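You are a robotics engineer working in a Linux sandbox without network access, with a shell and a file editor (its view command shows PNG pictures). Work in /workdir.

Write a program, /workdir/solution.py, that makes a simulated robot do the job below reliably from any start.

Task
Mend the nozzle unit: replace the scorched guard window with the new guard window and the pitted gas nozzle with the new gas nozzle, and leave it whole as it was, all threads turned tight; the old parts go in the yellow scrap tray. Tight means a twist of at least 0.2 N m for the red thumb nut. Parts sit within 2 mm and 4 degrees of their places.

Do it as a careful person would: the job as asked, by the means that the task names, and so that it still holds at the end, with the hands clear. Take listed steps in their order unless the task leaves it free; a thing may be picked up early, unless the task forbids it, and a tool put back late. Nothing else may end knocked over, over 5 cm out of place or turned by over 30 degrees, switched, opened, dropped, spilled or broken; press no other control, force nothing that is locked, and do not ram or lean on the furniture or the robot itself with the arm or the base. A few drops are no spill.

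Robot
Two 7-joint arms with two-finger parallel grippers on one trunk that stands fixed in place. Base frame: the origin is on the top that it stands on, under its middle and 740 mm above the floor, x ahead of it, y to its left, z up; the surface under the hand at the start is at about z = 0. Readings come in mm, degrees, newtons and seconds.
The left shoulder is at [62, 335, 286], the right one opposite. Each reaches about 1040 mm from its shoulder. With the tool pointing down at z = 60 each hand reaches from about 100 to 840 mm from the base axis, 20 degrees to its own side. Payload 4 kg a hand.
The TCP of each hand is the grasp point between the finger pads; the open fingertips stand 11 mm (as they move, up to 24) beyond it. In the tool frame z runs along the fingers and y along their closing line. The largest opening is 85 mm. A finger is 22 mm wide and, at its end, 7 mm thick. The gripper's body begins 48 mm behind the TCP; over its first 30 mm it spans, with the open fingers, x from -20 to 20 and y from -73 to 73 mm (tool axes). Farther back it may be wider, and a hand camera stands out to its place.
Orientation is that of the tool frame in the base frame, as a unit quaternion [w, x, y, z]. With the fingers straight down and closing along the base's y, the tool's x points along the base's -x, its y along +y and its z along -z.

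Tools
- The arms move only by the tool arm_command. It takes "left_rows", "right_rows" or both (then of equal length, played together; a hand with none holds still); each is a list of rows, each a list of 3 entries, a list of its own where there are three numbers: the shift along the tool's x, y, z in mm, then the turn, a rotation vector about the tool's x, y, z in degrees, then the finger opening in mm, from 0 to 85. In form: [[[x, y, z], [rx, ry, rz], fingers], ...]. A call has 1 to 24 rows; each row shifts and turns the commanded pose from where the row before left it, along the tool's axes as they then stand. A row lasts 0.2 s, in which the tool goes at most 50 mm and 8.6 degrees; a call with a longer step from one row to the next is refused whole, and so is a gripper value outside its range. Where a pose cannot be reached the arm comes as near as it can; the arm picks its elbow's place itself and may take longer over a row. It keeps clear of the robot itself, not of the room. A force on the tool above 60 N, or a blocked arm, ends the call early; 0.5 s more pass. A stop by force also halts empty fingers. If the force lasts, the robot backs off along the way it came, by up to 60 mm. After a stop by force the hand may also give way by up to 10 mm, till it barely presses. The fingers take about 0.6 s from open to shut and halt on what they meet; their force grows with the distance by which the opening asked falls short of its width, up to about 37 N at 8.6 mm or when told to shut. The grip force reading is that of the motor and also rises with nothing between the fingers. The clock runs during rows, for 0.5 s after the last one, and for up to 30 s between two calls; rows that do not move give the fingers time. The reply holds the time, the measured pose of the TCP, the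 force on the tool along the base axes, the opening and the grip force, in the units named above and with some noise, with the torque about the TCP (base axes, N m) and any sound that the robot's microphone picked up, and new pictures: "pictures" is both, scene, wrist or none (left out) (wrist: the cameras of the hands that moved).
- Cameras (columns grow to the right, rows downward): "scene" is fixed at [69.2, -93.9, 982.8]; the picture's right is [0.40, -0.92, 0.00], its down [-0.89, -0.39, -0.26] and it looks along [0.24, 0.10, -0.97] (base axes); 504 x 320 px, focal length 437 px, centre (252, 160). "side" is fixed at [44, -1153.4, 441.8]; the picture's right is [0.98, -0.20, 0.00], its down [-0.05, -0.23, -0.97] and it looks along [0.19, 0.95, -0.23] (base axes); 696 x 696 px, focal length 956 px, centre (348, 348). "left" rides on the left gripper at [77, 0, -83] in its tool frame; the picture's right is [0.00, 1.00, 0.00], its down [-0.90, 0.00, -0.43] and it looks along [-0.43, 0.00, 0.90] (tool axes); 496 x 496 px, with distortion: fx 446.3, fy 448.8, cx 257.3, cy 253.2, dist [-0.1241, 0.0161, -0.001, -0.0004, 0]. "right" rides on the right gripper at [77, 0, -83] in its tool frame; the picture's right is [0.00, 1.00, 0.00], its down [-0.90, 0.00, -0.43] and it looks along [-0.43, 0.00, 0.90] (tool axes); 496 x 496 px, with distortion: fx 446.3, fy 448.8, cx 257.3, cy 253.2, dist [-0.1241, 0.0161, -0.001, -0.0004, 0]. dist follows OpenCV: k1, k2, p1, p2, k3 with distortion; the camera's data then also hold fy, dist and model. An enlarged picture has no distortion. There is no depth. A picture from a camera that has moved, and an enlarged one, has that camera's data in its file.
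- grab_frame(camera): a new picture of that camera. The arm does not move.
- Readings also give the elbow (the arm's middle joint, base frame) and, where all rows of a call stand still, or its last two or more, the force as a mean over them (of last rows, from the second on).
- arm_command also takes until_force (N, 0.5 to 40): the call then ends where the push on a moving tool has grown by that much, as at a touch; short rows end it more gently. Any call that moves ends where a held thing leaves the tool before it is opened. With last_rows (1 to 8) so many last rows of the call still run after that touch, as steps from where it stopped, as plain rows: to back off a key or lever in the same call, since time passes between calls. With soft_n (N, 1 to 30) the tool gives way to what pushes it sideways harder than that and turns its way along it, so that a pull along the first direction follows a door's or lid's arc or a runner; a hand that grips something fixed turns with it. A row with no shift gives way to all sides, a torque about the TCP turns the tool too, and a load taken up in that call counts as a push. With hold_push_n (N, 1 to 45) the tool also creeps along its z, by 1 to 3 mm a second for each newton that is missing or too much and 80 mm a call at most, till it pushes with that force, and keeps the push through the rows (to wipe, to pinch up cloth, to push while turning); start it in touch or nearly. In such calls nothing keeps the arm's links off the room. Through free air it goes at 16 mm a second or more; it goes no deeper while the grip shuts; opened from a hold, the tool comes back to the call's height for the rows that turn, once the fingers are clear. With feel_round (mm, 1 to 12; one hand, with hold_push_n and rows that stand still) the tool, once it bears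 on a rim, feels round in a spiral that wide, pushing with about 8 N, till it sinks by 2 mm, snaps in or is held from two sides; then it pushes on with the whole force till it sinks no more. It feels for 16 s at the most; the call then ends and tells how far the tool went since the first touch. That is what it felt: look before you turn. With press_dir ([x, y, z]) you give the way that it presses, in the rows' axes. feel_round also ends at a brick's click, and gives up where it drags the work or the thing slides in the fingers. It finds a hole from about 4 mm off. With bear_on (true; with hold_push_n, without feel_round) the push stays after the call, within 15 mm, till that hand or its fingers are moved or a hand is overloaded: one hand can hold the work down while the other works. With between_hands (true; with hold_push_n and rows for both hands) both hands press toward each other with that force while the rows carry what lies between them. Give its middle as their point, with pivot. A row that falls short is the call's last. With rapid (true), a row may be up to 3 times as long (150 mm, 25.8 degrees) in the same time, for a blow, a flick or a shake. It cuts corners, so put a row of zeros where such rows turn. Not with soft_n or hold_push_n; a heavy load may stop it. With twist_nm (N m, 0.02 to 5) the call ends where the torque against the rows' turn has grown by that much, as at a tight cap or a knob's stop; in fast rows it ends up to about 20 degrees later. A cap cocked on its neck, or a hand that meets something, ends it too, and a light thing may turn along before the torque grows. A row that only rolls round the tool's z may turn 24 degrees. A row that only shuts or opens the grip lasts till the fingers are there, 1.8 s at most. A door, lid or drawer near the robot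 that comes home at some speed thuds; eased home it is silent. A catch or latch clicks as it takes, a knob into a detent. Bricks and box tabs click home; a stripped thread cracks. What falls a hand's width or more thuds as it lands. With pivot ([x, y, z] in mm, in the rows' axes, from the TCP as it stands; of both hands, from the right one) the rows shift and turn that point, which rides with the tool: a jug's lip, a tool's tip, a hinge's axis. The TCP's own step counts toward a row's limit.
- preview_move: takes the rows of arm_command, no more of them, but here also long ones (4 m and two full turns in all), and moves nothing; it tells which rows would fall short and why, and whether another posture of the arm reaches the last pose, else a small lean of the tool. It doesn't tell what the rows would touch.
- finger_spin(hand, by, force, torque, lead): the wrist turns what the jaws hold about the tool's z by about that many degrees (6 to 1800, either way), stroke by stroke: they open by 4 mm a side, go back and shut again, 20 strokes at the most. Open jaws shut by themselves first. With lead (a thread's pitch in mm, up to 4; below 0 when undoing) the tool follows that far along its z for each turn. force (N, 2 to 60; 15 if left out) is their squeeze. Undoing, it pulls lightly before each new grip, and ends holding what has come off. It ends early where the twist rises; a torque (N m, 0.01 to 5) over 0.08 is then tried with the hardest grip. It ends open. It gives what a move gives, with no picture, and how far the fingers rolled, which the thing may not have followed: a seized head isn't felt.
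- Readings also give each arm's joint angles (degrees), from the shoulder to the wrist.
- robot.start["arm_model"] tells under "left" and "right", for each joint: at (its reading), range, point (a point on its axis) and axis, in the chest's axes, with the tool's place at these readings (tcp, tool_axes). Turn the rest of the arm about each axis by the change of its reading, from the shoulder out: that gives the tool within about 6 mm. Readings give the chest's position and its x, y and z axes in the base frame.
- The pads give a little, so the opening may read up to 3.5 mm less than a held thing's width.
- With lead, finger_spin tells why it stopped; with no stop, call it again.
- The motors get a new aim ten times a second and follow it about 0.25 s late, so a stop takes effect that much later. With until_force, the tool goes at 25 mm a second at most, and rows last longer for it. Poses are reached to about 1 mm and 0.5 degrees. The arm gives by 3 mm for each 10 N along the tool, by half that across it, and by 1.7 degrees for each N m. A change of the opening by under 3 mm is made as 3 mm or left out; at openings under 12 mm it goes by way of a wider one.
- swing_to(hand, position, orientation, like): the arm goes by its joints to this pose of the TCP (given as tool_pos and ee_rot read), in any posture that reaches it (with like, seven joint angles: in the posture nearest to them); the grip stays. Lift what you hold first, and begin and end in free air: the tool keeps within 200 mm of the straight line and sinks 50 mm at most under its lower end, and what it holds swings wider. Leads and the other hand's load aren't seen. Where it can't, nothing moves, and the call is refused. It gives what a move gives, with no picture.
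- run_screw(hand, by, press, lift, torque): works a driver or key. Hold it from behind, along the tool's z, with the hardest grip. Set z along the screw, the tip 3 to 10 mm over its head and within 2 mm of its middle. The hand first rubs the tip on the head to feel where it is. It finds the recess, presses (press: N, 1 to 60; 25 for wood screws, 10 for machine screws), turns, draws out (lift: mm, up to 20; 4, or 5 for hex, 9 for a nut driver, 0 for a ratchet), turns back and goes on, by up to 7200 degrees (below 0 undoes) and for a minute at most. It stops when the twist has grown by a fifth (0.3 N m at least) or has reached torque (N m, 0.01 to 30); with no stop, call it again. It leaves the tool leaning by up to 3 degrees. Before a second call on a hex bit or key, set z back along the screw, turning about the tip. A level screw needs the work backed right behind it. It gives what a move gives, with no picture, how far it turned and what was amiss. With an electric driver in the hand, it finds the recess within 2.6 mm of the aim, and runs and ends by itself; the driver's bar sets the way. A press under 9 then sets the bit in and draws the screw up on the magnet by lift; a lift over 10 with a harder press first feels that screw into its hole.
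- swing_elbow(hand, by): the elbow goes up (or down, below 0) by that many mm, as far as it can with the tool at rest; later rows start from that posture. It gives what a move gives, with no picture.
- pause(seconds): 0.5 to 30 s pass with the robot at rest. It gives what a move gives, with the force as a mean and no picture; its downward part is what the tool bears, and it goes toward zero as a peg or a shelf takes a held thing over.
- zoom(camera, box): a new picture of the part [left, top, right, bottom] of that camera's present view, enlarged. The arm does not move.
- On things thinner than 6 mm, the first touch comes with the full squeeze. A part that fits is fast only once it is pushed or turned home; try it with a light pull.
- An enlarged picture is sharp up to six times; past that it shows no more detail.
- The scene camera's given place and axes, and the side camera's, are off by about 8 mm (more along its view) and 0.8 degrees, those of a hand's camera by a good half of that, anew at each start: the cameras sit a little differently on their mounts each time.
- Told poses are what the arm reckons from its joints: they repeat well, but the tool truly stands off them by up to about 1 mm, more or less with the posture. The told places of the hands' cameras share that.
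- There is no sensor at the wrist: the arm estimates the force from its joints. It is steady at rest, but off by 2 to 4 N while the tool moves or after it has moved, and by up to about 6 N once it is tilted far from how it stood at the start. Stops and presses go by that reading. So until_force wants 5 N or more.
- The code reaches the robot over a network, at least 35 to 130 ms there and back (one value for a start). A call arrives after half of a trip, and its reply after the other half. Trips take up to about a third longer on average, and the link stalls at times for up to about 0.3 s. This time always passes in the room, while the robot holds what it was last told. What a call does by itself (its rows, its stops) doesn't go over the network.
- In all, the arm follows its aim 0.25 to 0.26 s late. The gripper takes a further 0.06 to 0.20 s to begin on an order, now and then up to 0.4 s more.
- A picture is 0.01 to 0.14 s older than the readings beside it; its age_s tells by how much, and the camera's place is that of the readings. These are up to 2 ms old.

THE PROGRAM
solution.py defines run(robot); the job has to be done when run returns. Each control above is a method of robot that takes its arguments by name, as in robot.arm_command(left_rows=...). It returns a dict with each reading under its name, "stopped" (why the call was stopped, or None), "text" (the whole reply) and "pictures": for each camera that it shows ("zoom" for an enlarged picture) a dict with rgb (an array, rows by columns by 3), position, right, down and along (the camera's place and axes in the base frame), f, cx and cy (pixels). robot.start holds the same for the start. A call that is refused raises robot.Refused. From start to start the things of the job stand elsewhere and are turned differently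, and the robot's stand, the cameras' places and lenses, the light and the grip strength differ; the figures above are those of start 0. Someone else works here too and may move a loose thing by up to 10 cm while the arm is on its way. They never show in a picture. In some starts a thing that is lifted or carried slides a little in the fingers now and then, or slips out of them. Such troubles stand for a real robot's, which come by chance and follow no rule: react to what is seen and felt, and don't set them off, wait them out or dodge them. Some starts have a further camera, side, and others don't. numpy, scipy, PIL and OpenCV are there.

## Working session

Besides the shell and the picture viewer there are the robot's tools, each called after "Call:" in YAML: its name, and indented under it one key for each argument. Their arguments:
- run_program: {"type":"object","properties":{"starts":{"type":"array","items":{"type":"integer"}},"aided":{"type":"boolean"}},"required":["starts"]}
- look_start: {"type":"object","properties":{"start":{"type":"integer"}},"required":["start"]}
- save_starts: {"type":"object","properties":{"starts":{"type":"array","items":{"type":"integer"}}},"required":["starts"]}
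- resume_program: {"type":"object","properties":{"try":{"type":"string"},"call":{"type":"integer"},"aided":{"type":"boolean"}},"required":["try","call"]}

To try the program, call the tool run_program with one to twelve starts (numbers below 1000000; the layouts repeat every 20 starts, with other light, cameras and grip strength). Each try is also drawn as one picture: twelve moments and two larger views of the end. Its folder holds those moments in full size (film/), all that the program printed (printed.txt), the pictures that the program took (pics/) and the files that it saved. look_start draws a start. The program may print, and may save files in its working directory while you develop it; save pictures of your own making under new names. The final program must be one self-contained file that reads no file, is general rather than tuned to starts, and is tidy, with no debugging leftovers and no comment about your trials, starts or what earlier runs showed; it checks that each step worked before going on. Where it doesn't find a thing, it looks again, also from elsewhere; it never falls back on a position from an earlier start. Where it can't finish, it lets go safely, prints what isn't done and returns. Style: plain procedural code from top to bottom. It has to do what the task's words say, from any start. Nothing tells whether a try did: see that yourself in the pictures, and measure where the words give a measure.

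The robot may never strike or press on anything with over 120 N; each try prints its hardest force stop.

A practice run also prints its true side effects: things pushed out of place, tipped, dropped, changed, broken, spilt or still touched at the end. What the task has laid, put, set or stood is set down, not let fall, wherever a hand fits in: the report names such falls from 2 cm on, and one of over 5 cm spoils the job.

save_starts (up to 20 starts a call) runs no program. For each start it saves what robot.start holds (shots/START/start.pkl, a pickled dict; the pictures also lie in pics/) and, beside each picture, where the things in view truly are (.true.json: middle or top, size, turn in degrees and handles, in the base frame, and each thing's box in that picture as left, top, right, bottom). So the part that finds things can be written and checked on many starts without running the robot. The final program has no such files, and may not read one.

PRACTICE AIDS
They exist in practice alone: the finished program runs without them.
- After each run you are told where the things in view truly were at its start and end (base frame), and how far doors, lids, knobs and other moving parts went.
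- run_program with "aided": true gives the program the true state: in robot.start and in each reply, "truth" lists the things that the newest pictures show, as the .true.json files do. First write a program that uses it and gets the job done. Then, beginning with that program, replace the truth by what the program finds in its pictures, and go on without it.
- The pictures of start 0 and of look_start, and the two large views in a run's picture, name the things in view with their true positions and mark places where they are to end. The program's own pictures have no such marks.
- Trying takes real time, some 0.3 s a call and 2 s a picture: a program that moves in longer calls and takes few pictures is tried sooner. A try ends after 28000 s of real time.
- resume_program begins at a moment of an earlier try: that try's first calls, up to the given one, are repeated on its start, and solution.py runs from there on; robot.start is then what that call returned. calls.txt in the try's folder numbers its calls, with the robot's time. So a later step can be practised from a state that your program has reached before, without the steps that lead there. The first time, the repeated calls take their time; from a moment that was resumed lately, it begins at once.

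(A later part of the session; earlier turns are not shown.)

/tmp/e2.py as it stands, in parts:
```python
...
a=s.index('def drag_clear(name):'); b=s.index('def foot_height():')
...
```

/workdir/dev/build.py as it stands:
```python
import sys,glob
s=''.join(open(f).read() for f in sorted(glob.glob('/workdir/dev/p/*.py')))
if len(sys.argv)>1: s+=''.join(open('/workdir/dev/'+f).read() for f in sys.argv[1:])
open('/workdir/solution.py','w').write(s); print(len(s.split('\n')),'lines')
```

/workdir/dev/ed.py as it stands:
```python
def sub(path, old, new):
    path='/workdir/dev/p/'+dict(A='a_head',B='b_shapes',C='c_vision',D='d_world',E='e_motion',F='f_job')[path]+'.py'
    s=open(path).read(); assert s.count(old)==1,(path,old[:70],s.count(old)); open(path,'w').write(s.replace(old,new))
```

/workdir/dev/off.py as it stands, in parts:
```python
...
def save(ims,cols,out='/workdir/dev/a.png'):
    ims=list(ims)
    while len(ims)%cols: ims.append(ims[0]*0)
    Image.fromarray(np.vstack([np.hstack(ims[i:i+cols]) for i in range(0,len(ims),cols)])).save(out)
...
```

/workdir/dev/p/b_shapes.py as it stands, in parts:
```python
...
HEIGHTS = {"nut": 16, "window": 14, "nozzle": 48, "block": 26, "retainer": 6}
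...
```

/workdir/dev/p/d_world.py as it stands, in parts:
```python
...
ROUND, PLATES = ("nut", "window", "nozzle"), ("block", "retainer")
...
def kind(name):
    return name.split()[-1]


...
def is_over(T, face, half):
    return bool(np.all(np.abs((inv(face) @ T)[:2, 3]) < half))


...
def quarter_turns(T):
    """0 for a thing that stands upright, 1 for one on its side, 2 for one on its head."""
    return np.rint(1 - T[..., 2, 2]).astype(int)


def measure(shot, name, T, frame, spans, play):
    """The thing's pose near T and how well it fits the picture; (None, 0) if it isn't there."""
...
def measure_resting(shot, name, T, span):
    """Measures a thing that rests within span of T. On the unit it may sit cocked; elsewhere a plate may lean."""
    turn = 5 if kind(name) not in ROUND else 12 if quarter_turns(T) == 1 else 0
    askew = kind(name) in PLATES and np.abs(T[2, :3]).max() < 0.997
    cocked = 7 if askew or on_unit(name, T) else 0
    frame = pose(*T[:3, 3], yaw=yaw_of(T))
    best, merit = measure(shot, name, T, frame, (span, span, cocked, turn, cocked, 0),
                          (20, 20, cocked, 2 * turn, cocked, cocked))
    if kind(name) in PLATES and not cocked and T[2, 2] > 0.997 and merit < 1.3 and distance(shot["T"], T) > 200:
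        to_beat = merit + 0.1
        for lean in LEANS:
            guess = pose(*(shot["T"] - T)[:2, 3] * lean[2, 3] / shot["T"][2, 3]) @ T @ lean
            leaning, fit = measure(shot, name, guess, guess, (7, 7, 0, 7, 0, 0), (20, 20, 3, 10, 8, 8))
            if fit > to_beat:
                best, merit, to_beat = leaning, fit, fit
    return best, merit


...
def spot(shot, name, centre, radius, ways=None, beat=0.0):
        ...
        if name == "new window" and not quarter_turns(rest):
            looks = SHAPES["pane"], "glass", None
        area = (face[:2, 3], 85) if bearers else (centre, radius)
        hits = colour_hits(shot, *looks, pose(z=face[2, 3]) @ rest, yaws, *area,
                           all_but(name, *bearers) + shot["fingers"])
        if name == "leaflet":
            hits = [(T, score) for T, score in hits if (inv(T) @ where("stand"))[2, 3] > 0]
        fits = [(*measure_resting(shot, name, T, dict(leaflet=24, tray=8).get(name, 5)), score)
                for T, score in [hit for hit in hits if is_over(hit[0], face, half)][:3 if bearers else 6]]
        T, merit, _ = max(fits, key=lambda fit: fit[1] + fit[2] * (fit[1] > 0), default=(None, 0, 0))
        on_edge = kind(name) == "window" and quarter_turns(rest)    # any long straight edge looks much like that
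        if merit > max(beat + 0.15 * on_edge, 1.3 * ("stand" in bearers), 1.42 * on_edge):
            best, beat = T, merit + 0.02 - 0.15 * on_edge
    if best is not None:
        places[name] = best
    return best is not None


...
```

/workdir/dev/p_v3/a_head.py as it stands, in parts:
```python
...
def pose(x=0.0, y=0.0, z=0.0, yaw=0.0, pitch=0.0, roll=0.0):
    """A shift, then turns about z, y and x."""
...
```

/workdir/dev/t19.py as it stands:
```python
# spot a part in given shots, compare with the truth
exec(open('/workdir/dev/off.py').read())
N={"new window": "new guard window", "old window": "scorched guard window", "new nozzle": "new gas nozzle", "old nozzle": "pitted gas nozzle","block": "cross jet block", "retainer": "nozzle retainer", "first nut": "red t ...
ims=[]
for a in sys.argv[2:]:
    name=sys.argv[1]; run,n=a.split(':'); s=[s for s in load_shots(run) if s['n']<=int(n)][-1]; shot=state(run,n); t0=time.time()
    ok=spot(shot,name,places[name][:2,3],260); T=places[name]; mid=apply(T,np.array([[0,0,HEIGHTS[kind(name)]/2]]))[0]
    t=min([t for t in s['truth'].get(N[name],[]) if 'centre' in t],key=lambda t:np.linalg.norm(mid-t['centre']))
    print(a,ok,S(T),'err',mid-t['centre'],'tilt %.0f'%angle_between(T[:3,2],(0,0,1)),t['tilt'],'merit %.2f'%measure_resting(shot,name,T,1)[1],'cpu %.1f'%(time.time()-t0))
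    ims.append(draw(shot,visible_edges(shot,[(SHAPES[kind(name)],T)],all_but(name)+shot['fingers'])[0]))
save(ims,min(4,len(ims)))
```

View /workdir/dev/a.png

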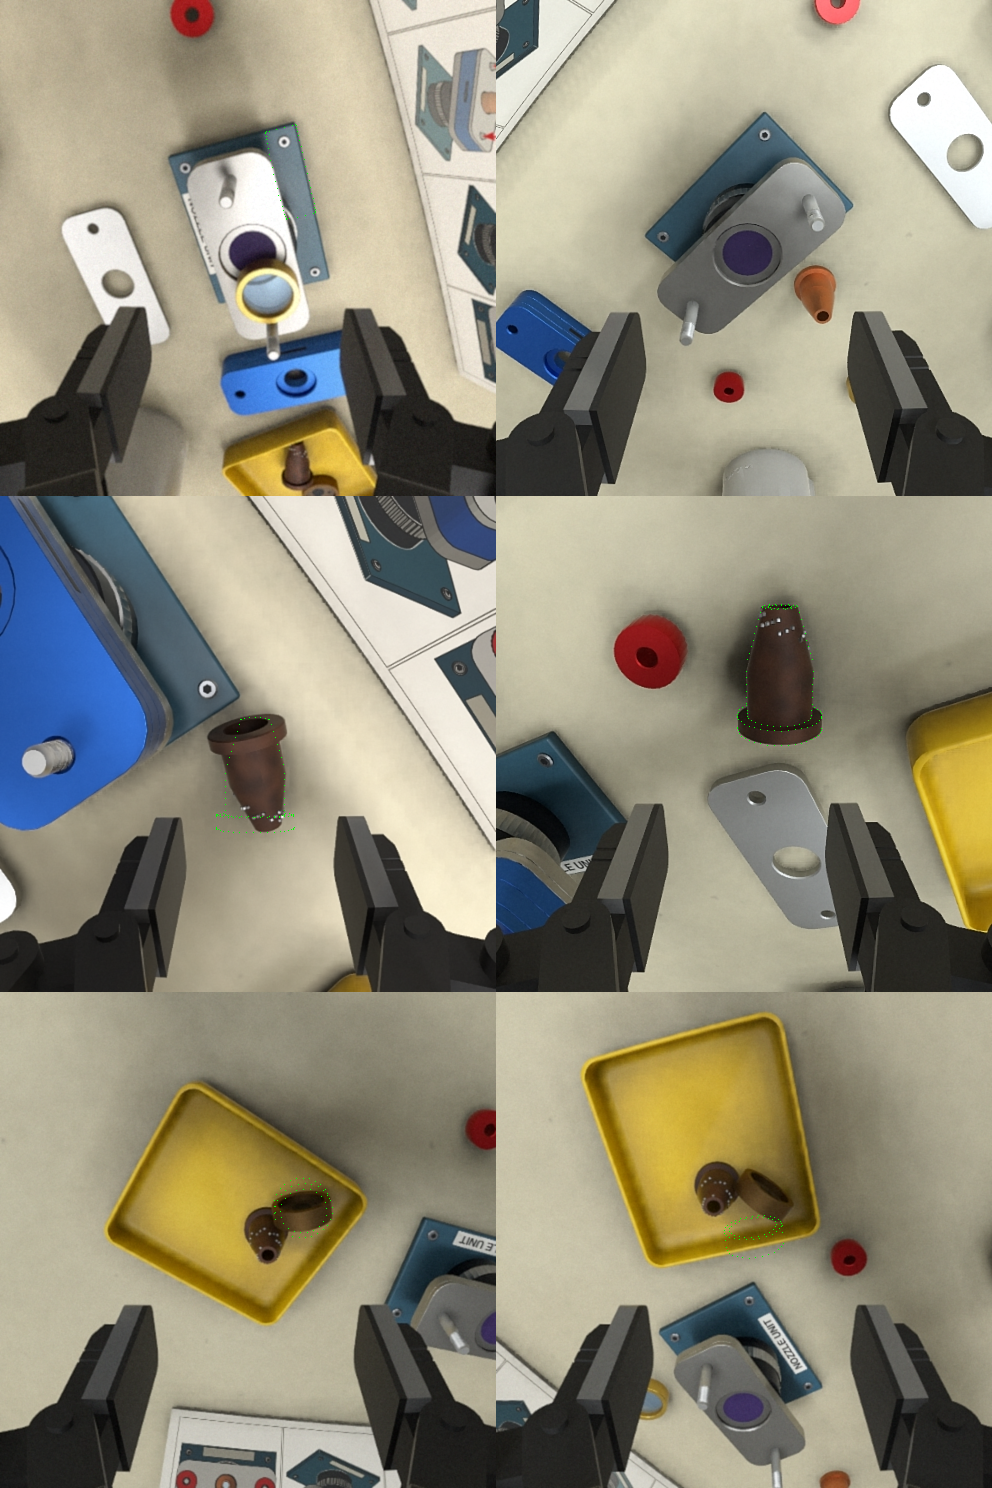

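```bash
cd /workdir; python3 - <<'E'
exec(open('/workdir/dev/ed.py').read())
sub('D','''if is_over(hit[0], face, half)][:3 if bearers else 6]]''','''if is_over(hit[0], face, half)][:6]]''')
sub('D','''        on_edge = kind(name) == "window" and quarter_turns(rest)    # any long straight edge looks much like that
        if merit > max(beat + 0.15 * on_edge, 1.3 * ("stand" in bearers), 1.42 * on_edge):
            best, beat = T, merit + 0.02 - 0.15 * on_edge
''','''        if name == "new window" and quarter_turns(rest):    # the rims of the tray and the stand look much like that
            merit = merit - 0.3 if merit > 1.45 else 0
        if merit > max(beat, 1.3 * ("stand" in bearers)):
            best, beat = T, merit + 0.02
''')
sub('D','''    if kind(name) in PLATES and not cocked and T[2, 2] > 0.997''','''    if name == "block" and not cocked and not quarter_turns(T) % 2:
        guess = T @ pose(z=HEIGHTS["block"], roll=180)
        turned_over, fit = measure(shot, name, guess, frame, (span, span, 0, turn, 0, 0), (20, 20, 0, 10, 0, 0))
        if fit > merit + 0.05:
            best, merit = turned_over, fit
    if kind(name) in PLATES and not cocked and T[2, 2] > 0.997''')
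E
(timeout 570 python3 dev/t25.py window retainer > /tmp/o1 &  timeout 570 python3 dev/t25.py nut block > /tmp/o2; wait); cat /tmp/o1 /tmp/o2
```

```text
('new window', 'other', 'BAD') ..[out 017/0:273 t0].[out 017/9:369 t180][out 017/9:396 t180][out 017/9:399 t180]
('new window', 'other', 'none') [out 017/9:445 t180][out 017/9:454 t180]
('new window', 'usual', 'none') [miss 017/9:361 t180]
('new window', 'usual', 'ok') .
('old window', 'other', 'BAD') ........[BAD 017/14:358 t25].
('old window', 'other', 'ok') ...
('old window', 'usual', 'none') ..[BAD 017/14:368 t25].
('old window', 'usual', 'ok') ............
('retainer', 'other', 'none') [out 016/1:335 t0]
('retainer', 'other', 'ok') ....
('retainer', 'usual', 'none') .[miss 016/12:524 t7].[out 016/16:223 t0]...
('retainer', 'usual', 'ok') ............
('block', 'other', 'BAD') [BAD 017/14:239 t13]
('block', 'other', 'ok') ......
('block', 'usual', 'none') [BAD 011/5:243 t0].
('block', 'usual', 'ok') .........
('nut', 'other', 'BAD') [BAD 015/2:286 t43][BAD 015/7:93 t0]
('nut', 'other', 'none') ....[miss 015/2:227 t90][BAD 015/2:284 t43][BAD 015/2:352 t40][out 015/7:106 t0][miss 015/8:121 t90]...
('nut', 'other', 'ok') .................[BAD 015/16:300 t90]..[BAD 015/2:273 t43][BAD 015/2:319 t43]..
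('nut', 'usual', 'none') [miss 014/13:177 t0][out 014/3:328 t10].[BAD 014/3:350 t10][miss 014/5:299 t0][out 014/9:454 t0][out 014/9:510 t0][miss 015/13:340 t0][out 015/13:349 t0][out 015/2:82 t0][out 015/7:84 t0][BAD 015/7:161 t0]
('nut', 'usual', 'ok') ............
```

```bash
cd /workdir; python3 dev/t19.py "block" 011_start5:243 017_start14:239; cp dev/a.png /tmp/1.png; for a in 015_start7:93 015_start7:161 015_start16:300 014_start13:177; do grep -E "^ *${a#*:} .*spot shot" runs/${a%:*}/log.txt | cut -c1-140; done; python3 dev/t19.py "first nut" 015_start7:93 015_start7:161;  cp dev/a.png /tmp/2.png; python3 dev/t19.py "second nut" 015_start16:300 014_start13:177; python3 -c "
from PIL import Image; import numpy as np
Image.fromarray(np.vstack([np.array(Image.open(f)) for f in ('/tmp/1.png','/tmp/2.png','/workdir/dev/a.png')])).save('/workdir/dev/a.png')"
```

```text
011_start5:243 True <266.7 330.4 0.0|-179.2 0.0 -0.0> err [-18.3   -0.55   0.  ] tilt 0 0 merit 0.00 cpu 18.2
017_start14:239 True <267.0 -61.8 8.5|81.1 0.1 -16.6> err [-19.62 -98.16 -60.  ] tilt 17 13 merit 1.29 cpu 33.9
 93  191.8     spot shot first nut ->  True <105.9 91.0 13.5|-6.4 0.0 -90.0>ERR [-78.2  17.  -92.5] yaw 0.0 tilt 0 cpu 4.3
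161  330.8       spot shot first nut ->  False <160.2 178.9 0.0|60.0 0.0 0.0>ERR [-0.8  0.9  0. ] yaw 0.0 tilt 0 cpu 2.2
300  582.1         spot shot first nut ->  True <45.3 -168.7 13.5|88.3 -0.0 -90.0>ERR [ 1.3  0.5 -0.5] yaw 0.0 tilt 90 cpu 2.4
177  343.2     spot shot second nut ->  False <283.0 26.5 0.0|72.4 0.0 0.0>ERR [ -52.  -104.5    0. ] yaw 0.0 tilt 0 cpu 0.6
015_start7:93 True <105.9 91.0 13.5|-6.4 0.0 -90.0> err [-78.18  16.96 -92.5 ] tilt 90 0 merit 1.26 cpu 3.7
015_start7:161 True <166.0 176.8 13.5|131.1 0.0 -90.0> err [-1.   -6.47  5.5 ] tilt 90 0 merit 1.22 cpu 1.4
015_start16:300 False <235.3 31.6 -0.0|-0.0 0.0 0.0> err [ 0.27  0.6  -0.  ] tilt 0 0 merit 0.00 cpu 0.7
014_start13:177 False <283.0 26.5 0.0|72.4 0.0 0.0> err [ -51.98 -104.46    0.  ] tilt 0 0 merit 0.00 cpu 0.5
```

View /workdir/dev/a.png

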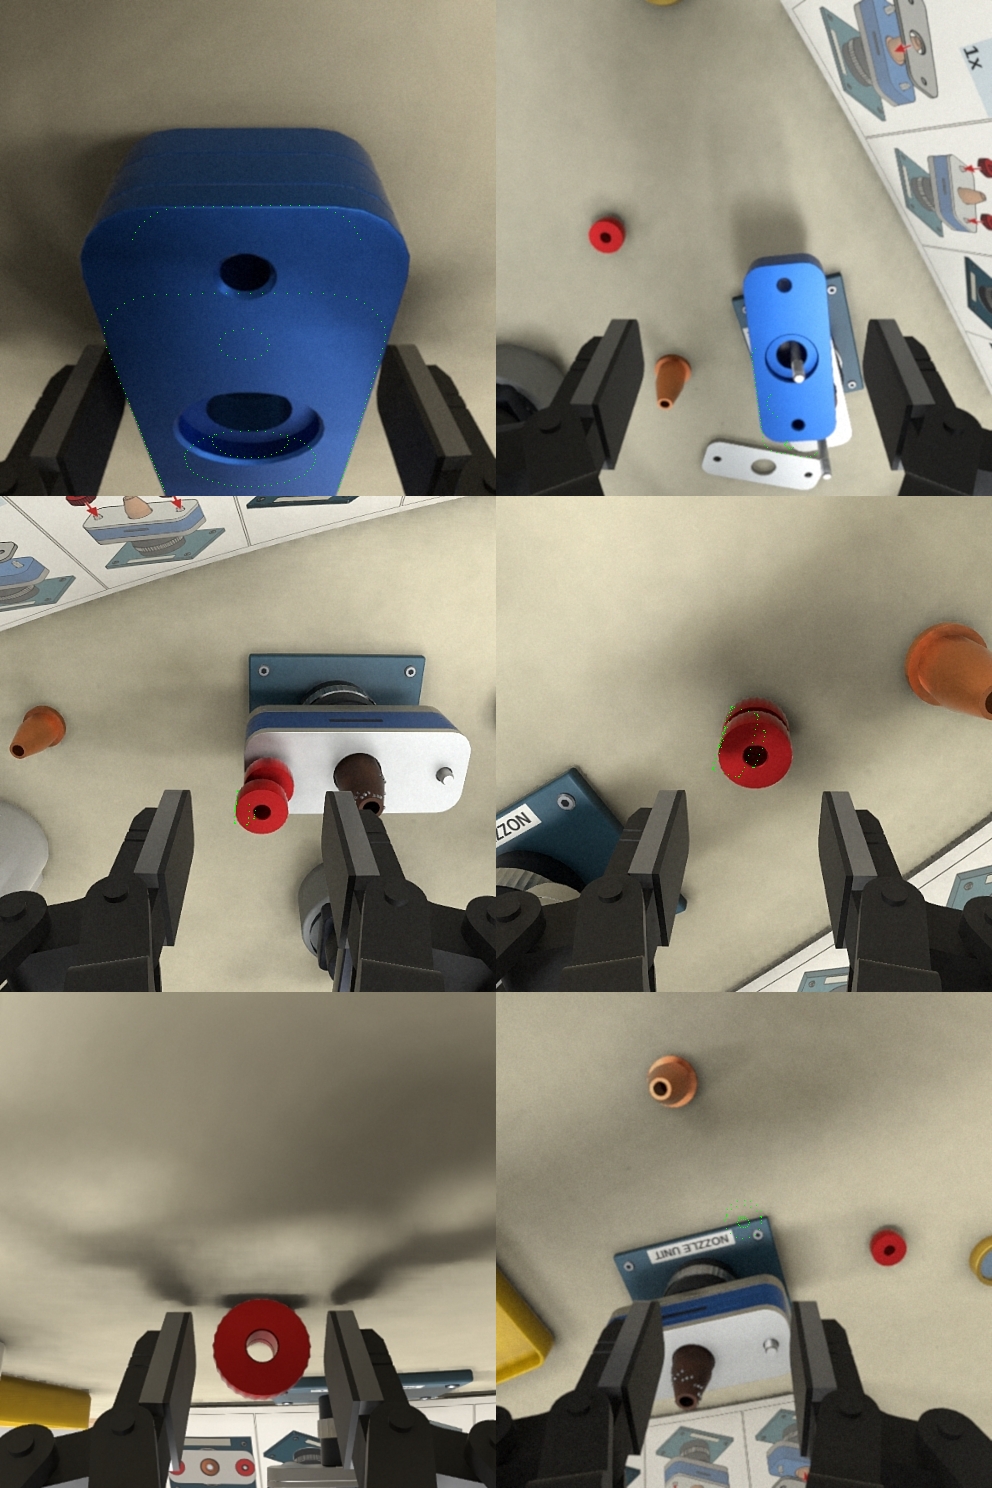

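```bash
cd /workdir; rm -rf dev/p_v4; cp -r dev/p dev/p_v4; (timeout 570 python3 dev/fake.py 0 1 2 3 4 5 6 7 8 9 | cut -c1-60 > /tmp/o1 &  timeout 570 python3 dev/fake.py 10 11 12 13 14 15 16 17 18 19 | cut -c1-60 > /tmp/o2; wait); cat /tmp/o1 /tmp/o2; python3 dev/build.py dbg.py
```

```text
0 t=544 calls=268 pics=70 cpu=5 firstnut R -82/0>210,130 170
     !! reach left [456. 296. 349.] [545.] [83.] [-175.]
1 t=489 calls=254 pics=70 cpu=5 firstnut R -84/0>185,80 170 
2 t=561 calls=270 pics=70 cpu=6 firstnut R -79/0>185,80 170 
3 t=496 calls=257 pics=70 cpu=6 firstnut R -99/0>470,-140 30
4 t=493 calls=255 pics=70 cpu=7 firstnut R -87/0>185,55 170 
5 t=517 calls=258 pics=70 cpu=6 firstnut R -79/0>160,55 170 
     !! reach right [ 450. -304.  341.] [535.] [81.] [176.]
6 t=490 calls=255 pics=70 cpu=6 firstnut R -91/0>460,55 130 
7 t=525 calls=264 pics=70 cpu=5 firstnut R -67/0>160,180 150
8 t=526 calls=264 pics=70 cpu=5 firstnut R -87/0>210,55 150 
9 t=521 calls=260 pics=70 cpu=5 firstnut R -74/0>285,-20 130
10 t=492 calls=255 pics=70 cpu=6 firstnut R -87/0>210,55 150
11 t=519 calls=261 pics=70 cpu=5 firstnut R -87/0>210,55 150
12 t=516 calls=261 pics=70 cpu=7 firstnut R -87/0>210,-20 15
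13 t=521 calls=260 pics=70 cpu=7 firstnut R -87/0>310,130 15
14 t=547 calls=269 pics=70 cpu=7 firstnut R -82/0>285,130 13
15 t=518 calls=261 pics=70 cpu=6 firstnut R -79/0>160,55 170
16 t=582 calls=271 pics=70 cpu=7 firstnut R -84/0>235,30 130
17 t=527 calls=261 pics=70 cpu=6 firstnut R -87/0>235,105 15
18 t=490 calls=255 pics=70 cpu=6 firstnut R -87/-0>335,130 1
19 t=523 calls=263 pics=70 cpu=6 firstnut R -82/0>210,130 17
1547 lines
```

Call:
run_program:
  starts: [301,302,303,304,305,306,307,308,309,310,311,312]
  aided: true

```text
start 301: the program ran to its end; ended at 865 s after 441 calls; force stops 0; side effects: none; picture: runs/018_start301/film.png
truly, at the start (base frame, mm): new guard window middle [420.0, 125.0, 7.0], turned -139.0 degrees; cross jet block middle [335.0, 30.0, 79.0], turned -90.0 degrees; new gas nozzle middle [306.0, 146.0, 24.0], turned 169.0 degrees; nozzle retainer middle [335.0, 30.0, 95.0], turned -90.0 degrees; red thumb nut middle [335.0, 82.0, 106.0], turned -90.0 degrees; red thumb nut middle [335.0, -22.0, 106.0], turned -90.0 degrees; pitted gas nozzle middle [335.0, 30.0, 110.0], turned -90.0 degrees; yellow scrap tray top [372.0, -204.0, 4.0], turned -110.0 degrees; yellow scrap tray middle [372.0, -204.0, 15.0], turned -110.0 degrees; nozzle unit leaflet middle [597.0, -28.0, 133.0], turned -91.0 degrees
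truly, at the end (base frame, mm): new guard window middle [335.0, 31.0, 69.0], turned 140.0 degrees; cross jet block middle [335.0, 30.0, 79.0], turned -90.0 degrees; new gas nozzle middle [335.0, 30.0, 110.0], turned 169.0 degrees; nozzle retainer middle [335.0, 30.0, 95.0], turned -90.0 degrees; red thumb nut middle [335.0, 82.0, 106.0], turned -3.0 degrees; red thumb nut middle [335.0, -22.0, 106.0], turned 49.0 degrees; scorched guard window middle [363.0, -232.0, 11.0], turned -131.0 degrees; pitted gas nozzle middle [382.0, -170.0, 28.0], turned -140.0 degrees; yellow scrap tray top [372.0, -204.0, 4.0], turned -110.0 degrees
t=865 calls=441 cpu=60

start 302: the program ran to its end; ended at 856 s after 448 calls; force stops 0; side effects: none; picture: runs/018_start302/film.png
truly, at the start (base frame, mm): new guard window middle [153.0, 266.0, 7.0], turned -1.0 degrees; cross jet block middle [235.0, -70.0, 79.0], turned -90.0 degrees; new gas nozzle middle [302.0, 103.0, 24.0], turned -161.0 degrees; nozzle retainer middle [235.0, -70.0, 95.0], turned -90.0 degrees; red thumb nut middle [235.0, -18.0, 106.0], turned -90.0 degrees; red thumb nut middle [235.0, -122.0, 106.0], turned -90.0 degrees; pitted gas nozzle middle [235.0, -70.0, 110.0], turned -90.0 degrees; yellow scrap tray top [258.0, -288.0, 4.0], turned -101.0 degrees; nozzle unit leaflet middle [481.0, -92.0, 133.0], turned -93.0 degrees; yellow scrap tray middle [258.0, -288.0, 15.0], turned -101.0 degrees
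truly, at the end (base frame, mm): new guard window middle [235.0, -70.0, 69.0], turned 79.0 degrees; cross jet block middle [235.0, -70.0, 79.0], turned -90.0 degrees; new gas nozzle middle [235.0, -70.0, 110.0], turned -161.0 degrees; nozzle retainer middle [235.0, -69.0, 95.0], turned -90.0 degrees; red thumb nut middle [235.0, -18.0, 106.0], turned 27.0 degrees; red thumb nut middle [235.0, -122.0, 106.0], turned -16.0 degrees; scorched guard window middle [252.0, -320.0, 11.0], turned -91.0 degrees; pitted gas nozzle middle [264.0, -253.0, 28.0], turned -81.0 degrees; yellow scrap tray top [258.0, -288.0, 4.0], turned -101.0 degrees
t=856 calls=448 cpu=52

start 303: the program ran to its end; ended at 837 s after 421 calls; force stops 0; side effects: none; picture: runs/018_start303/film.png
truly, at the start (base frame, mm): new guard window middle [586.0, 18.0, 7.0], turned -5.0 degrees; cross jet block middle [470.0, -15.0, 79.0], turned 0.0 degrees; new gas nozzle middle [514.0, 63.0, 24.0], turned 122.0 degrees; nozzle retainer middle [470.0, -15.0, 95.0], turned 0.0 degrees; red thumb nut middle [418.0, -15.0, 106.0], turned 0.0 degrees; red thumb nut middle [522.0, -15.0, 106.0], turned 0.0 degrees; pitted gas nozzle middle [470.0, -15.0, 110.0], turned 0.0 degrees; yellow scrap tray top [736.0, -84.0, 4.0], turned -15.0 degrees; nozzle unit leaflet middle [527.0, 208.0, 133.0], turned 2.0 degrees
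truly, at the end (base frame, mm): new guard window middle [470.0, -15.0, 69.0], turned -6.0 degrees; cross jet block middle [470.0, -15.0, 79.0], turned 0.0 degrees; new gas nozzle middle [470.0, -15.0, 110.0], turned 152.0 degrees; nozzle retainer middle [470.0, -15.0, 95.0], turned 0.0 degrees; red thumb nut middle [418.0, -15.0, 106.0], turned 88.0 degrees; red thumb nut middle [522.0, -15.0, 106.0], turned 31.0 degrees; scorched guard window middle [766.0, -92.0, 11.0], turned -15.0 degrees; pitted gas nozzle middle [705.0, -77.0, 28.0], turned 7.0 degrees; yellow scrap tray top [736.0, -84.0, 4.0], turned -15.0 degrees; bracket leaflet middle [470.0, 591.0, 133.0], turned 180.0 degrees
t=837 calls=421 cpu=49

start 304: the program ran to its end; ended at 804 s after 423 calls; force stops 0; side effects: none; picture: runs/018_start304/film.png
truly, at the start (base frame, mm): new guard window middle [345.0, 113.0, 7.0], turned -11.0 degrees; cross jet block middle [335.0, -20.0, 79.0], turned -90.0 degrees; new gas nozzle middle [150.0, 144.0, 24.0], turned 16.0 degrees; nozzle retainer middle [335.0, -20.0, 95.0], turned -90.0 degrees; red thumb nut middle [335.0, 32.0, 106.0], turned -90.0 degrees; red thumb nut middle [335.0, -72.0, 106.0], turned -90.0 degrees; pitted gas nozzle middle [335.0, -20.0, 110.0], turned -90.0 degrees; yellow scrap tray top [298.0, -289.0, 4.0], turned -83.0 degrees; nozzle unit leaflet middle [610.0, -67.0, 133.0], turned -98.0 degrees; yellow scrap tray middle [298.0, -289.0, 15.0], turned -83.0 degrees
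truly, at the end (base frame, mm): new guard window middle [335.0, -20.0, 69.0], turned -11.0 degrees; cross jet block middle [335.0, -20.0, 79.0], turned -90.0 degrees; new gas nozzle middle [335.0, -20.0, 110.0], turned 15.0 degrees; nozzle retainer middle [335.0, -20.0, 95.0], turned -90.0 degrees; red thumb nut middle [335.0, 32.0, 106.0], turned 0.0 degrees; red thumb nut middle [335.0, -72.0, 106.0], turned 50.0 degrees; scorched guard window middle [302.0, -322.0, 11.0], turned -93.0 degrees; pitted gas nozzle middle [290.0, -258.0, 28.0], turned -93.0 degrees; yellow scrap tray top [298.0, -289.0, 4.0], turned -83.0 degrees
t=804 calls=423 cpu=49

start 305: the program ran to its end; ended at 817 s after 415 calls; force stops 0; side effects: none; picture: runs/018_start305/film.png
truly, at the start (base frame, mm): new guard window middle [335.0, 150.0, 7.0], turned 33.0 degrees; cross jet block middle [285.0, 30.0, 79.0], turned -90.0 degrees; new gas nozzle middle [291.0, 226.0, 24.0], turned -91.0 degrees; nozzle retainer middle [285.0, 30.0, 95.0], turned -90.0 degrees; red thumb nut middle [285.0, 82.0, 106.0], turned -90.0 degrees; red thumb nut middle [285.0, -22.0, 106.0], turned -90.0 degrees; scorched guard window middle [285.0, 30.0, 69.0], turned -90.0 degrees; pitted gas nozzle middle [285.0, 30.0, 110.0], turned -90.0 degrees; yellow scrap tray top [157.0, -138.0, 4.0], turned -96.0 degrees; nozzle unit leaflet middle [541.0, 145.0, 133.0], turned -92.0 degrees; yellow scrap tray middle [157.0, -138.0, 15.0], turned -96.0 degrees
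truly, at the end (base frame, mm): new guard window middle [285.0, 30.0, 69.0], turned 34.0 degrees; cross jet block middle [285.0, 30.0, 79.0], turned -90.0 degrees; new gas nozzle middle [285.0, 30.0, 110.0], turned -92.0 degrees; nozzle retainer middle [285.0, 31.0, 95.0], turned -90.0 degrees; red thumb nut middle [285.0, 82.0, 106.0], turned -3.0 degrees; red thumb nut middle [285.0, -22.0, 106.0], turned -3.0 degrees; scorched guard window middle [159.0, -108.0, 11.0], turned -66.0 degrees; pitted gas nozzle middle [152.0, -166.0, 28.0], turned -125.0 degrees; yellow scrap tray top [157.0, -138.0, 4.0], turned -96.0 degrees
t=816 calls=415 cpu=49

start 306: the program ran to its end; ended at 797 s after 415 calls; force stops 0; side effects: none; picture: runs/018_start306/film.png
truly, at the start (base frame, mm): new guard window middle [256.0, 34.0, 7.0], turned -14.0 degrees; cross jet block middle [335.0, -70.0, 79.0], turned -90.0 degrees; new gas nozzle middle [343.0, 127.0, 24.0], turned -34.0 degrees; nozzle retainer middle [335.0, -70.0, 95.0], turned -90.0 degrees; red thumb nut middle [335.0, -18.0, 106.0], turned -90.0 degrees; red thumb nut middle [335.0, -122.0, 106.0], turned -90.0 degrees; pitted gas nozzle middle [335.0, -70.0, 110.0], turned -90.0 degrees; yellow scrap tray top [316.0, -293.0, 4.0], turned -94.0 degrees; nozzle unit leaflet middle [628.0, -173.0, 133.0], turned -92.0 degrees; yellow scrap tray middle [316.0, -293.0, 15.0], turned -94.0 degrees
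truly, at the end (base frame, mm): new guard window middle [335.0, -70.0, 69.0], turned -14.0 degrees; cross jet block middle [335.0, -70.0, 79.0], turned -90.0 degrees; new gas nozzle middle [335.0, -70.0, 110.0], turned -34.0 degrees; nozzle retainer middle [335.0, -70.0, 95.0], turned -90.0 degrees; red thumb nut middle [335.0, -18.0, 106.0], turned -21.0 degrees; red thumb nut middle [335.0, -122.0, 106.0], turned 30.0 degrees; scorched guard window middle [315.0, -325.0, 11.0], turned -74.0 degrees; pitted gas nozzle middle [316.0, -258.0, 28.0], turned -85.0 degrees; yellow scrap tray top [316.0, -293.0, 4.0], turned -94.0 degrees
t=796 calls=415 cpu=47

start 307: the program ran to its end; ended at 1024 s after 549 calls; force stops 0; side effects: none; picture: runs/018_start307/film.png
truly, at the start (base frame, mm): new guard window middle [191.0, -124.0, 7.0], turned 13.0 degrees; cross jet block middle [185.0, 30.0, 79.0], turned -90.0 degrees; new gas nozzle middle [177.0, 260.0, 24.0], turned -86.0 degrees; nozzle retainer middle [185.0, 30.0, 95.0], turned -90.0 degrees; red thumb nut middle [185.0, 82.0, 106.0], turned -90.0 degrees; red thumb nut middle [185.0, -22.0, 106.0], turned -90.0 degrees; pitted gas nozzle middle [185.0, 30.0, 110.0], turned -90.0 degrees; yellow scrap tray top [252.0, -277.0, 4.0], turned -57.0 degrees; nozzle unit leaflet middle [396.0, 117.0, 133.0], turned -75.0 degrees; yellow scrap tray middle [252.0, -277.0, 15.0], turned -57.0 degrees
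truly, at the end (base frame, mm): new guard window middle [185.0, 30.0, 69.0], turned 13.0 degrees; cross jet block middle [185.0, 30.0, 79.0], turned -90.0 degrees; new gas nozzle middle [185.0, 30.0, 110.0], turned -56.0 degrees; nozzle retainer middle [185.0, 30.0, 95.0], turned -90.0 degrees; red thumb nut middle [185.0, 82.0, 106.0], turned -68.0 degrees; red thumb nut middle [185.0, -22.0, 106.0], turned 19.0 degrees; scorched guard window middle [268.0, -305.0, 11.0], turned -68.0 degrees; pitted gas nozzle middle [235.0, -251.0, 28.0], turned -67.0 degrees; yellow scrap tray top [252.0, -277.0, 4.0], turned -57.0 degrees
[146] the retainer slipped out of the fingers
[181] the retainer slipped out of the fingers
[201] the retainer can't be gripped where it lies and is dragged clear
[243] the retainer slipped out of the fingers
t=1024 calls=549 cpu=120

start 308: the program ran to its end; ended at 911 s after 481 calls; force stops 0; side effects: none; picture: runs/018_start308/film.png
truly, at the start (base frame, mm): new guard window middle [430.0, 274.0, 7.0], turned 99.0 degrees; cross jet block middle [335.0, -20.0, 79.0], turned -90.0 degrees; new gas nozzle middle [421.0, 190.0, 24.0], turned -23.0 degrees; nozzle retainer middle [335.0, -20.0, 95.0], turned -90.0 degrees; red thumb nut middle [335.0, 32.0, 106.0], turned -90.0 degrees; red thumb nut middle [335.0, -72.0, 106.0], turned -90.0 degrees; pitted gas nozzle middle [335.0, -20.0, 110.0], turned -90.0 degrees; yellow scrap tray top [380.0, -332.0, 4.0], turned -72.0 degrees; nozzle unit leaflet middle [599.0, -123.0, 133.0], turned -88.0 degrees; yellow scrap tray middle [380.0, -332.0, 15.0], turned -72.0 degrees
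truly, at the end (base frame, mm): new guard window middle [335.0, -20.0, 69.0], turned 89.0 degrees; cross jet block middle [335.0, -20.0, 79.0], turned -90.0 degrees; new gas nozzle middle [335.0, -20.0, 110.0], turned -43.0 degrees; nozzle retainer middle [335.0, -20.0, 95.0], turned -90.0 degrees; red thumb nut middle [335.0, 32.0, 106.0], turned -31.0 degrees; red thumb nut middle [335.0, -72.0, 106.0], turned -2.0 degrees; scorched guard window middle [370.0, -300.0, 11.0], turned -45.0 degrees; pitted gas nozzle middle [390.0, -360.0, 28.0], turned -83.0 degrees; yellow scrap tray top [380.0, -332.0, 4.0], turned -72.0 degrees
[257] the block slid in the fingers and is gripped anew
[318] the retainer slipped out of the fingers
t=911 calls=481 cpu=71

start 309: the program ran to its end; ended at 851 s after 416 calls; force stops 0; side effects: none; picture: runs/018_start309/film.png
truly, at the start (base frame, mm): new guard window middle [386.0, 108.0, 7.0], turned 110.0 degrees; cross jet block middle [285.0, 130.0, 79.0], turned -90.0 degrees; new gas nozzle middle [207.0, 133.0, 24.0], turned 128.0 degrees; nozzle retainer middle [285.0, 130.0, 95.0], turned -90.0 degrees; red thumb nut middle [285.0, 182.0, 106.0], turned -90.0 degrees; red thumb nut middle [285.0, 78.0, 106.0], turned -90.0 degrees; pitted gas nozzle middle [285.0, 130.0, 110.0], turned -90.0 degrees; yellow scrap tray top [219.0, -173.0, 4.0], turned -89.0 degrees; nozzle unit leaflet middle [550.0, 196.0, 133.0], turned -91.0 degrees; yellow scrap tray middle [219.0, -173.0, 15.0], turned -89.0 degrees
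truly, at the end (base frame, mm): new guard window middle [285.0, 130.0, 69.0], turned 99.0 degrees; cross jet block middle [285.0, 130.0, 79.0], turned -90.0 degrees; new gas nozzle middle [285.0, 130.0, 110.0], turned 98.0 degrees; nozzle retainer middle [285.0, 130.0, 95.0], turned -90.0 degrees; red thumb nut middle [285.0, 182.0, 106.0], turned -50.0 degrees; red thumb nut middle [285.0, 78.0, 106.0], turned -23.0 degrees; scorched guard window middle [220.0, -143.0, 11.0], turned -79.0 degrees; pitted gas nozzle middle [220.0, -208.0, 28.0], turned -118.0 degrees; yellow scrap tray top [219.0, -173.0, 4.0], turned -89.0 degrees
t=851 calls=416 cpu=50

start 310: the program ran to its end; ended at 783 s after 416 calls; force stops 0; side effects: none; picture: runs/018_start310/film.png
truly, at the start (base frame, mm): new guard window middle [346.0, 202.0, 7.0], turned 69.0 degrees; cross jet block middle [335.0, -20.0, 79.0], turned -90.0 degrees; new gas nozzle middle [266.0, 267.0, 24.0], turned 83.0 degrees; nozzle retainer middle [335.0, -20.0, 95.0], turned -90.0 degrees; red thumb nut middle [335.0, 32.0, 106.0], turned -90.0 degrees; red thumb nut middle [335.0, -72.0, 106.0], turned -90.0 degrees; pitted gas nozzle middle [335.0, -20.0, 110.0], turned -90.0 degrees; yellow scrap tray top [289.0, -261.0, 4.0], turned -102.0 degrees; nozzle unit leaflet middle [569.0, -115.0, 133.0], turned -104.0 degrees; yellow scrap tray middle [289.0, -261.0, 15.0], turned -102.0 degrees
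truly, at the end (base frame, mm): new guard window middle [335.0, -20.0, 69.0], turned 69.0 degrees; cross jet block middle [335.0, -20.0, 79.0], turned -90.0 degrees; new gas nozzle middle [335.0, -20.0, 110.0], turned 82.0 degrees; nozzle retainer middle [335.0, -20.0, 95.0], turned -90.0 degrees; red thumb nut middle [335.0, 32.0, 106.0], turned -30.0 degrees; red thumb nut middle [335.0, -72.0, 106.0], turned 1.0 degrees; scorched guard window middle [296.0, -230.0, 11.0], turned -122.0 degrees; pitted gas nozzle middle [276.0, -288.0, 28.0], turned -102.0 degrees; yellow scrap tray top [289.0, -261.0, 4.0], turned -102.0 degrees
t=783 calls=416 cpu=52

start 311: the program ran to its end; ended at 886 s after 480 calls; force stops 0; side effects: none; picture: runs/018_start311/film.png
truly, at the start (base frame, mm): new guard window middle [340.0, 134.0, 7.0], turned -92.0 degrees; cross jet block middle [335.0, -20.0, 79.0], turned -90.0 degrees; new gas nozzle middle [278.0, 182.0, 24.0], turned 93.0 degrees; nozzle retainer middle [335.0, -20.0, 95.0], turned -90.0 degrees; red thumb nut middle [335.0, 32.0, 106.0], turned -90.0 degrees; red thumb nut middle [335.0, -72.0, 106.0], turned -90.0 degrees; pitted gas nozzle middle [335.0, -20.0, 110.0], turned -90.0 degrees; yellow scrap tray top [216.0, -263.0, 4.0], turned -112.0 degrees; nozzle unit leaflet middle [535.0, -113.0, 133.0], turned -93.0 degrees; yellow scrap tray middle [216.0, -263.0, 15.0], turned -112.0 degrees
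truly, at the end (base frame, mm): new guard window middle [335.0, -20.0, 69.0], turned -92.0 degrees; cross jet block middle [335.0, -20.0, 79.0], turned -90.0 degrees; new gas nozzle middle [335.0, -20.0, 110.0], turned 92.0 degrees; nozzle retainer middle [335.0, -20.0, 95.0], turned -90.0 degrees; red thumb nut middle [335.0, 32.0, 106.0], turned -11.0 degrees; red thumb nut middle [335.0, -72.0, 106.0], turned -24.0 degrees; scorched guard window middle [204.0, -293.0, 11.0], turned -102.0 degrees; pitted gas nozzle middle [227.0, -231.0, 28.0], turned -141.0 degrees; yellow scrap tray top [216.0, -263.0, 4.0], turned -112.0 degrees
[362] the second nut slipped out of the fingers
t=886 calls=480 cpu=66

start 312: the program ran to its end; ended at 876 s after 462 calls; force stops 0; side effects: none; picture: runs/018_start312/film.png
truly, at the start (base frame, mm): new guard window middle [304.0, 87.0, 7.0], turned 147.0 degrees; cross jet block middle [335.0, -20.0, 79.0], turned -90.0 degrees; new gas nozzle middle [267.0, 271.0, 24.0], turned 33.0 degrees; nozzle retainer middle [335.0, -20.0, 95.0], turned -90.0 degrees; red thumb nut middle [335.0, 32.0, 106.0], turned -90.0 degrees; red thumb nut middle [335.0, -72.0, 106.0], turned -90.0 degrees; pitted gas nozzle middle [335.0, -20.0, 110.0], turned -90.0 degrees; yellow scrap tray top [237.0, -243.0, 4.0], turned -61.0 degrees; nozzle unit leaflet middle [593.0, -17.0, 133.0], turned -82.0 degrees; yellow scrap tray middle [237.0, -243.0, 15.0], turned -61.0 degrees
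truly, at the end (base frame, mm): new guard window middle [335.0, -20.0, 69.0], turned 148.0 degrees; cross jet block middle [335.0, -20.0, 79.0], turned -90.0 degrees; new gas nozzle middle [335.0, -20.0, 110.0], turned 31.0 degrees; nozzle retainer middle [335.0, -20.0, 95.0], turned -90.0 degrees; red thumb nut middle [335.0, 32.0, 106.0], turned -57.0 degrees; red thumb nut middle [335.0, -72.0, 106.0], turned -71.0 degrees; scorched guard window middle [253.0, -270.0, 11.0], turned -31.0 degrees; pitted gas nozzle middle [214.0, -214.0, 28.0], turned -91.0 degrees; yellow scrap tray top [237.0, -243.0, 4.0], turned -61.0 degrees
[271] the new nozzle slipped out of the fingers
t=876 calls=462 cpu=256
```

```bash
cd /workdir; python3 dev/ev.py 018 500; ls runs/018_start301; cat runs/018_start301/printed.txt | head; tail -5 runs/018_start301/calls.txt
```

```text
start301 el 430 spin 8T,300-,1T | 268:newnoz:seatF 268:newnoz:find 271:newnoz:seatF
start302 el 433 spin 222T,2T | 226:newwin:approF 237:newwin:inserF 237:newwin:inserF 245:newwin:seatF
start303 el 426 spin 1T,219T | 
start304 el 412 spin 2T,0T | 
start305 el 441 spin 12T,220T | 
start306 el 426 spin 2T,17T | 
start307 el 408 spin 2T,2T | 146:ret:STOP: the held thing left the tool; 146:ret:"the retainer slipped out" 149:ret:find 181:ret:STOP: the held thing left the tool;+thud 181:ret:"the retainer slipped out" 183:ret:find 201:ret:"the retainer can't be" 212:ret:find 243:ret:STOP: the held thing left the tool; 243:ret:"the retainer slipped out" 245:ret:find
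start308 el 491 spin 0T,1T | 227:newwin:approF 257:blo:"the block slid in" 261:blo:seatF 278:blo:feel 286:newnoz:approF 318:ret:STOP: the held thing left the tool; 318:ret:"the retainer slipped out" 320:ret:find 323:ret:seatF 329:ret:seatF 332:ret:seatF 335:ret:seatF 338:ret:seatF 341:ret:seatF
start309 el 430 spin 8T,300-,1T | 
start310 el 460 spin 17T,1T | 216:newwin:approF 258:newnoz:approF
start311 el 296 spin 15T,21T | 362:secnut:STOP: the held thing left the tool; 362:secnut:"the second nut slipped" 364:secnut:find 367:secnut:seatF 370:secnut:seatF 373:secnut:seatF 376:secnut:seatF 385:secnut:flip 387:secnut:screwF 387:secnut:screwF 395:secnut:seatF 404:secnut:flip 406:secnut:screwF 406:secnut:screwF 414:secnut:seatF
start312 el 466 spin 27T,71T | 220:newwin:approF 271:newnoz:STOP: the held thing left the tool; 271:newnoz:"the new nozzle slipped" 273:newnoz:find 276:newnoz:seatF 279:newnoz:seatF 282:newnoz:seatF 285:newnoz:seatF 288:newnoz:seatF 291:newnoz:seatF 294:newnoz:seatF 396:secnut:approF
calls.txt
film
film.png
log.txt
pics
printed.txt
shots.pkl
solution.py
t=865 calls=441 cpu=60
437 856.2 s arm_command
438 857.0 s arm_command
439 858.7 s preview_move
440 863.2 s arm_command
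441 865.1 s swing_to
```

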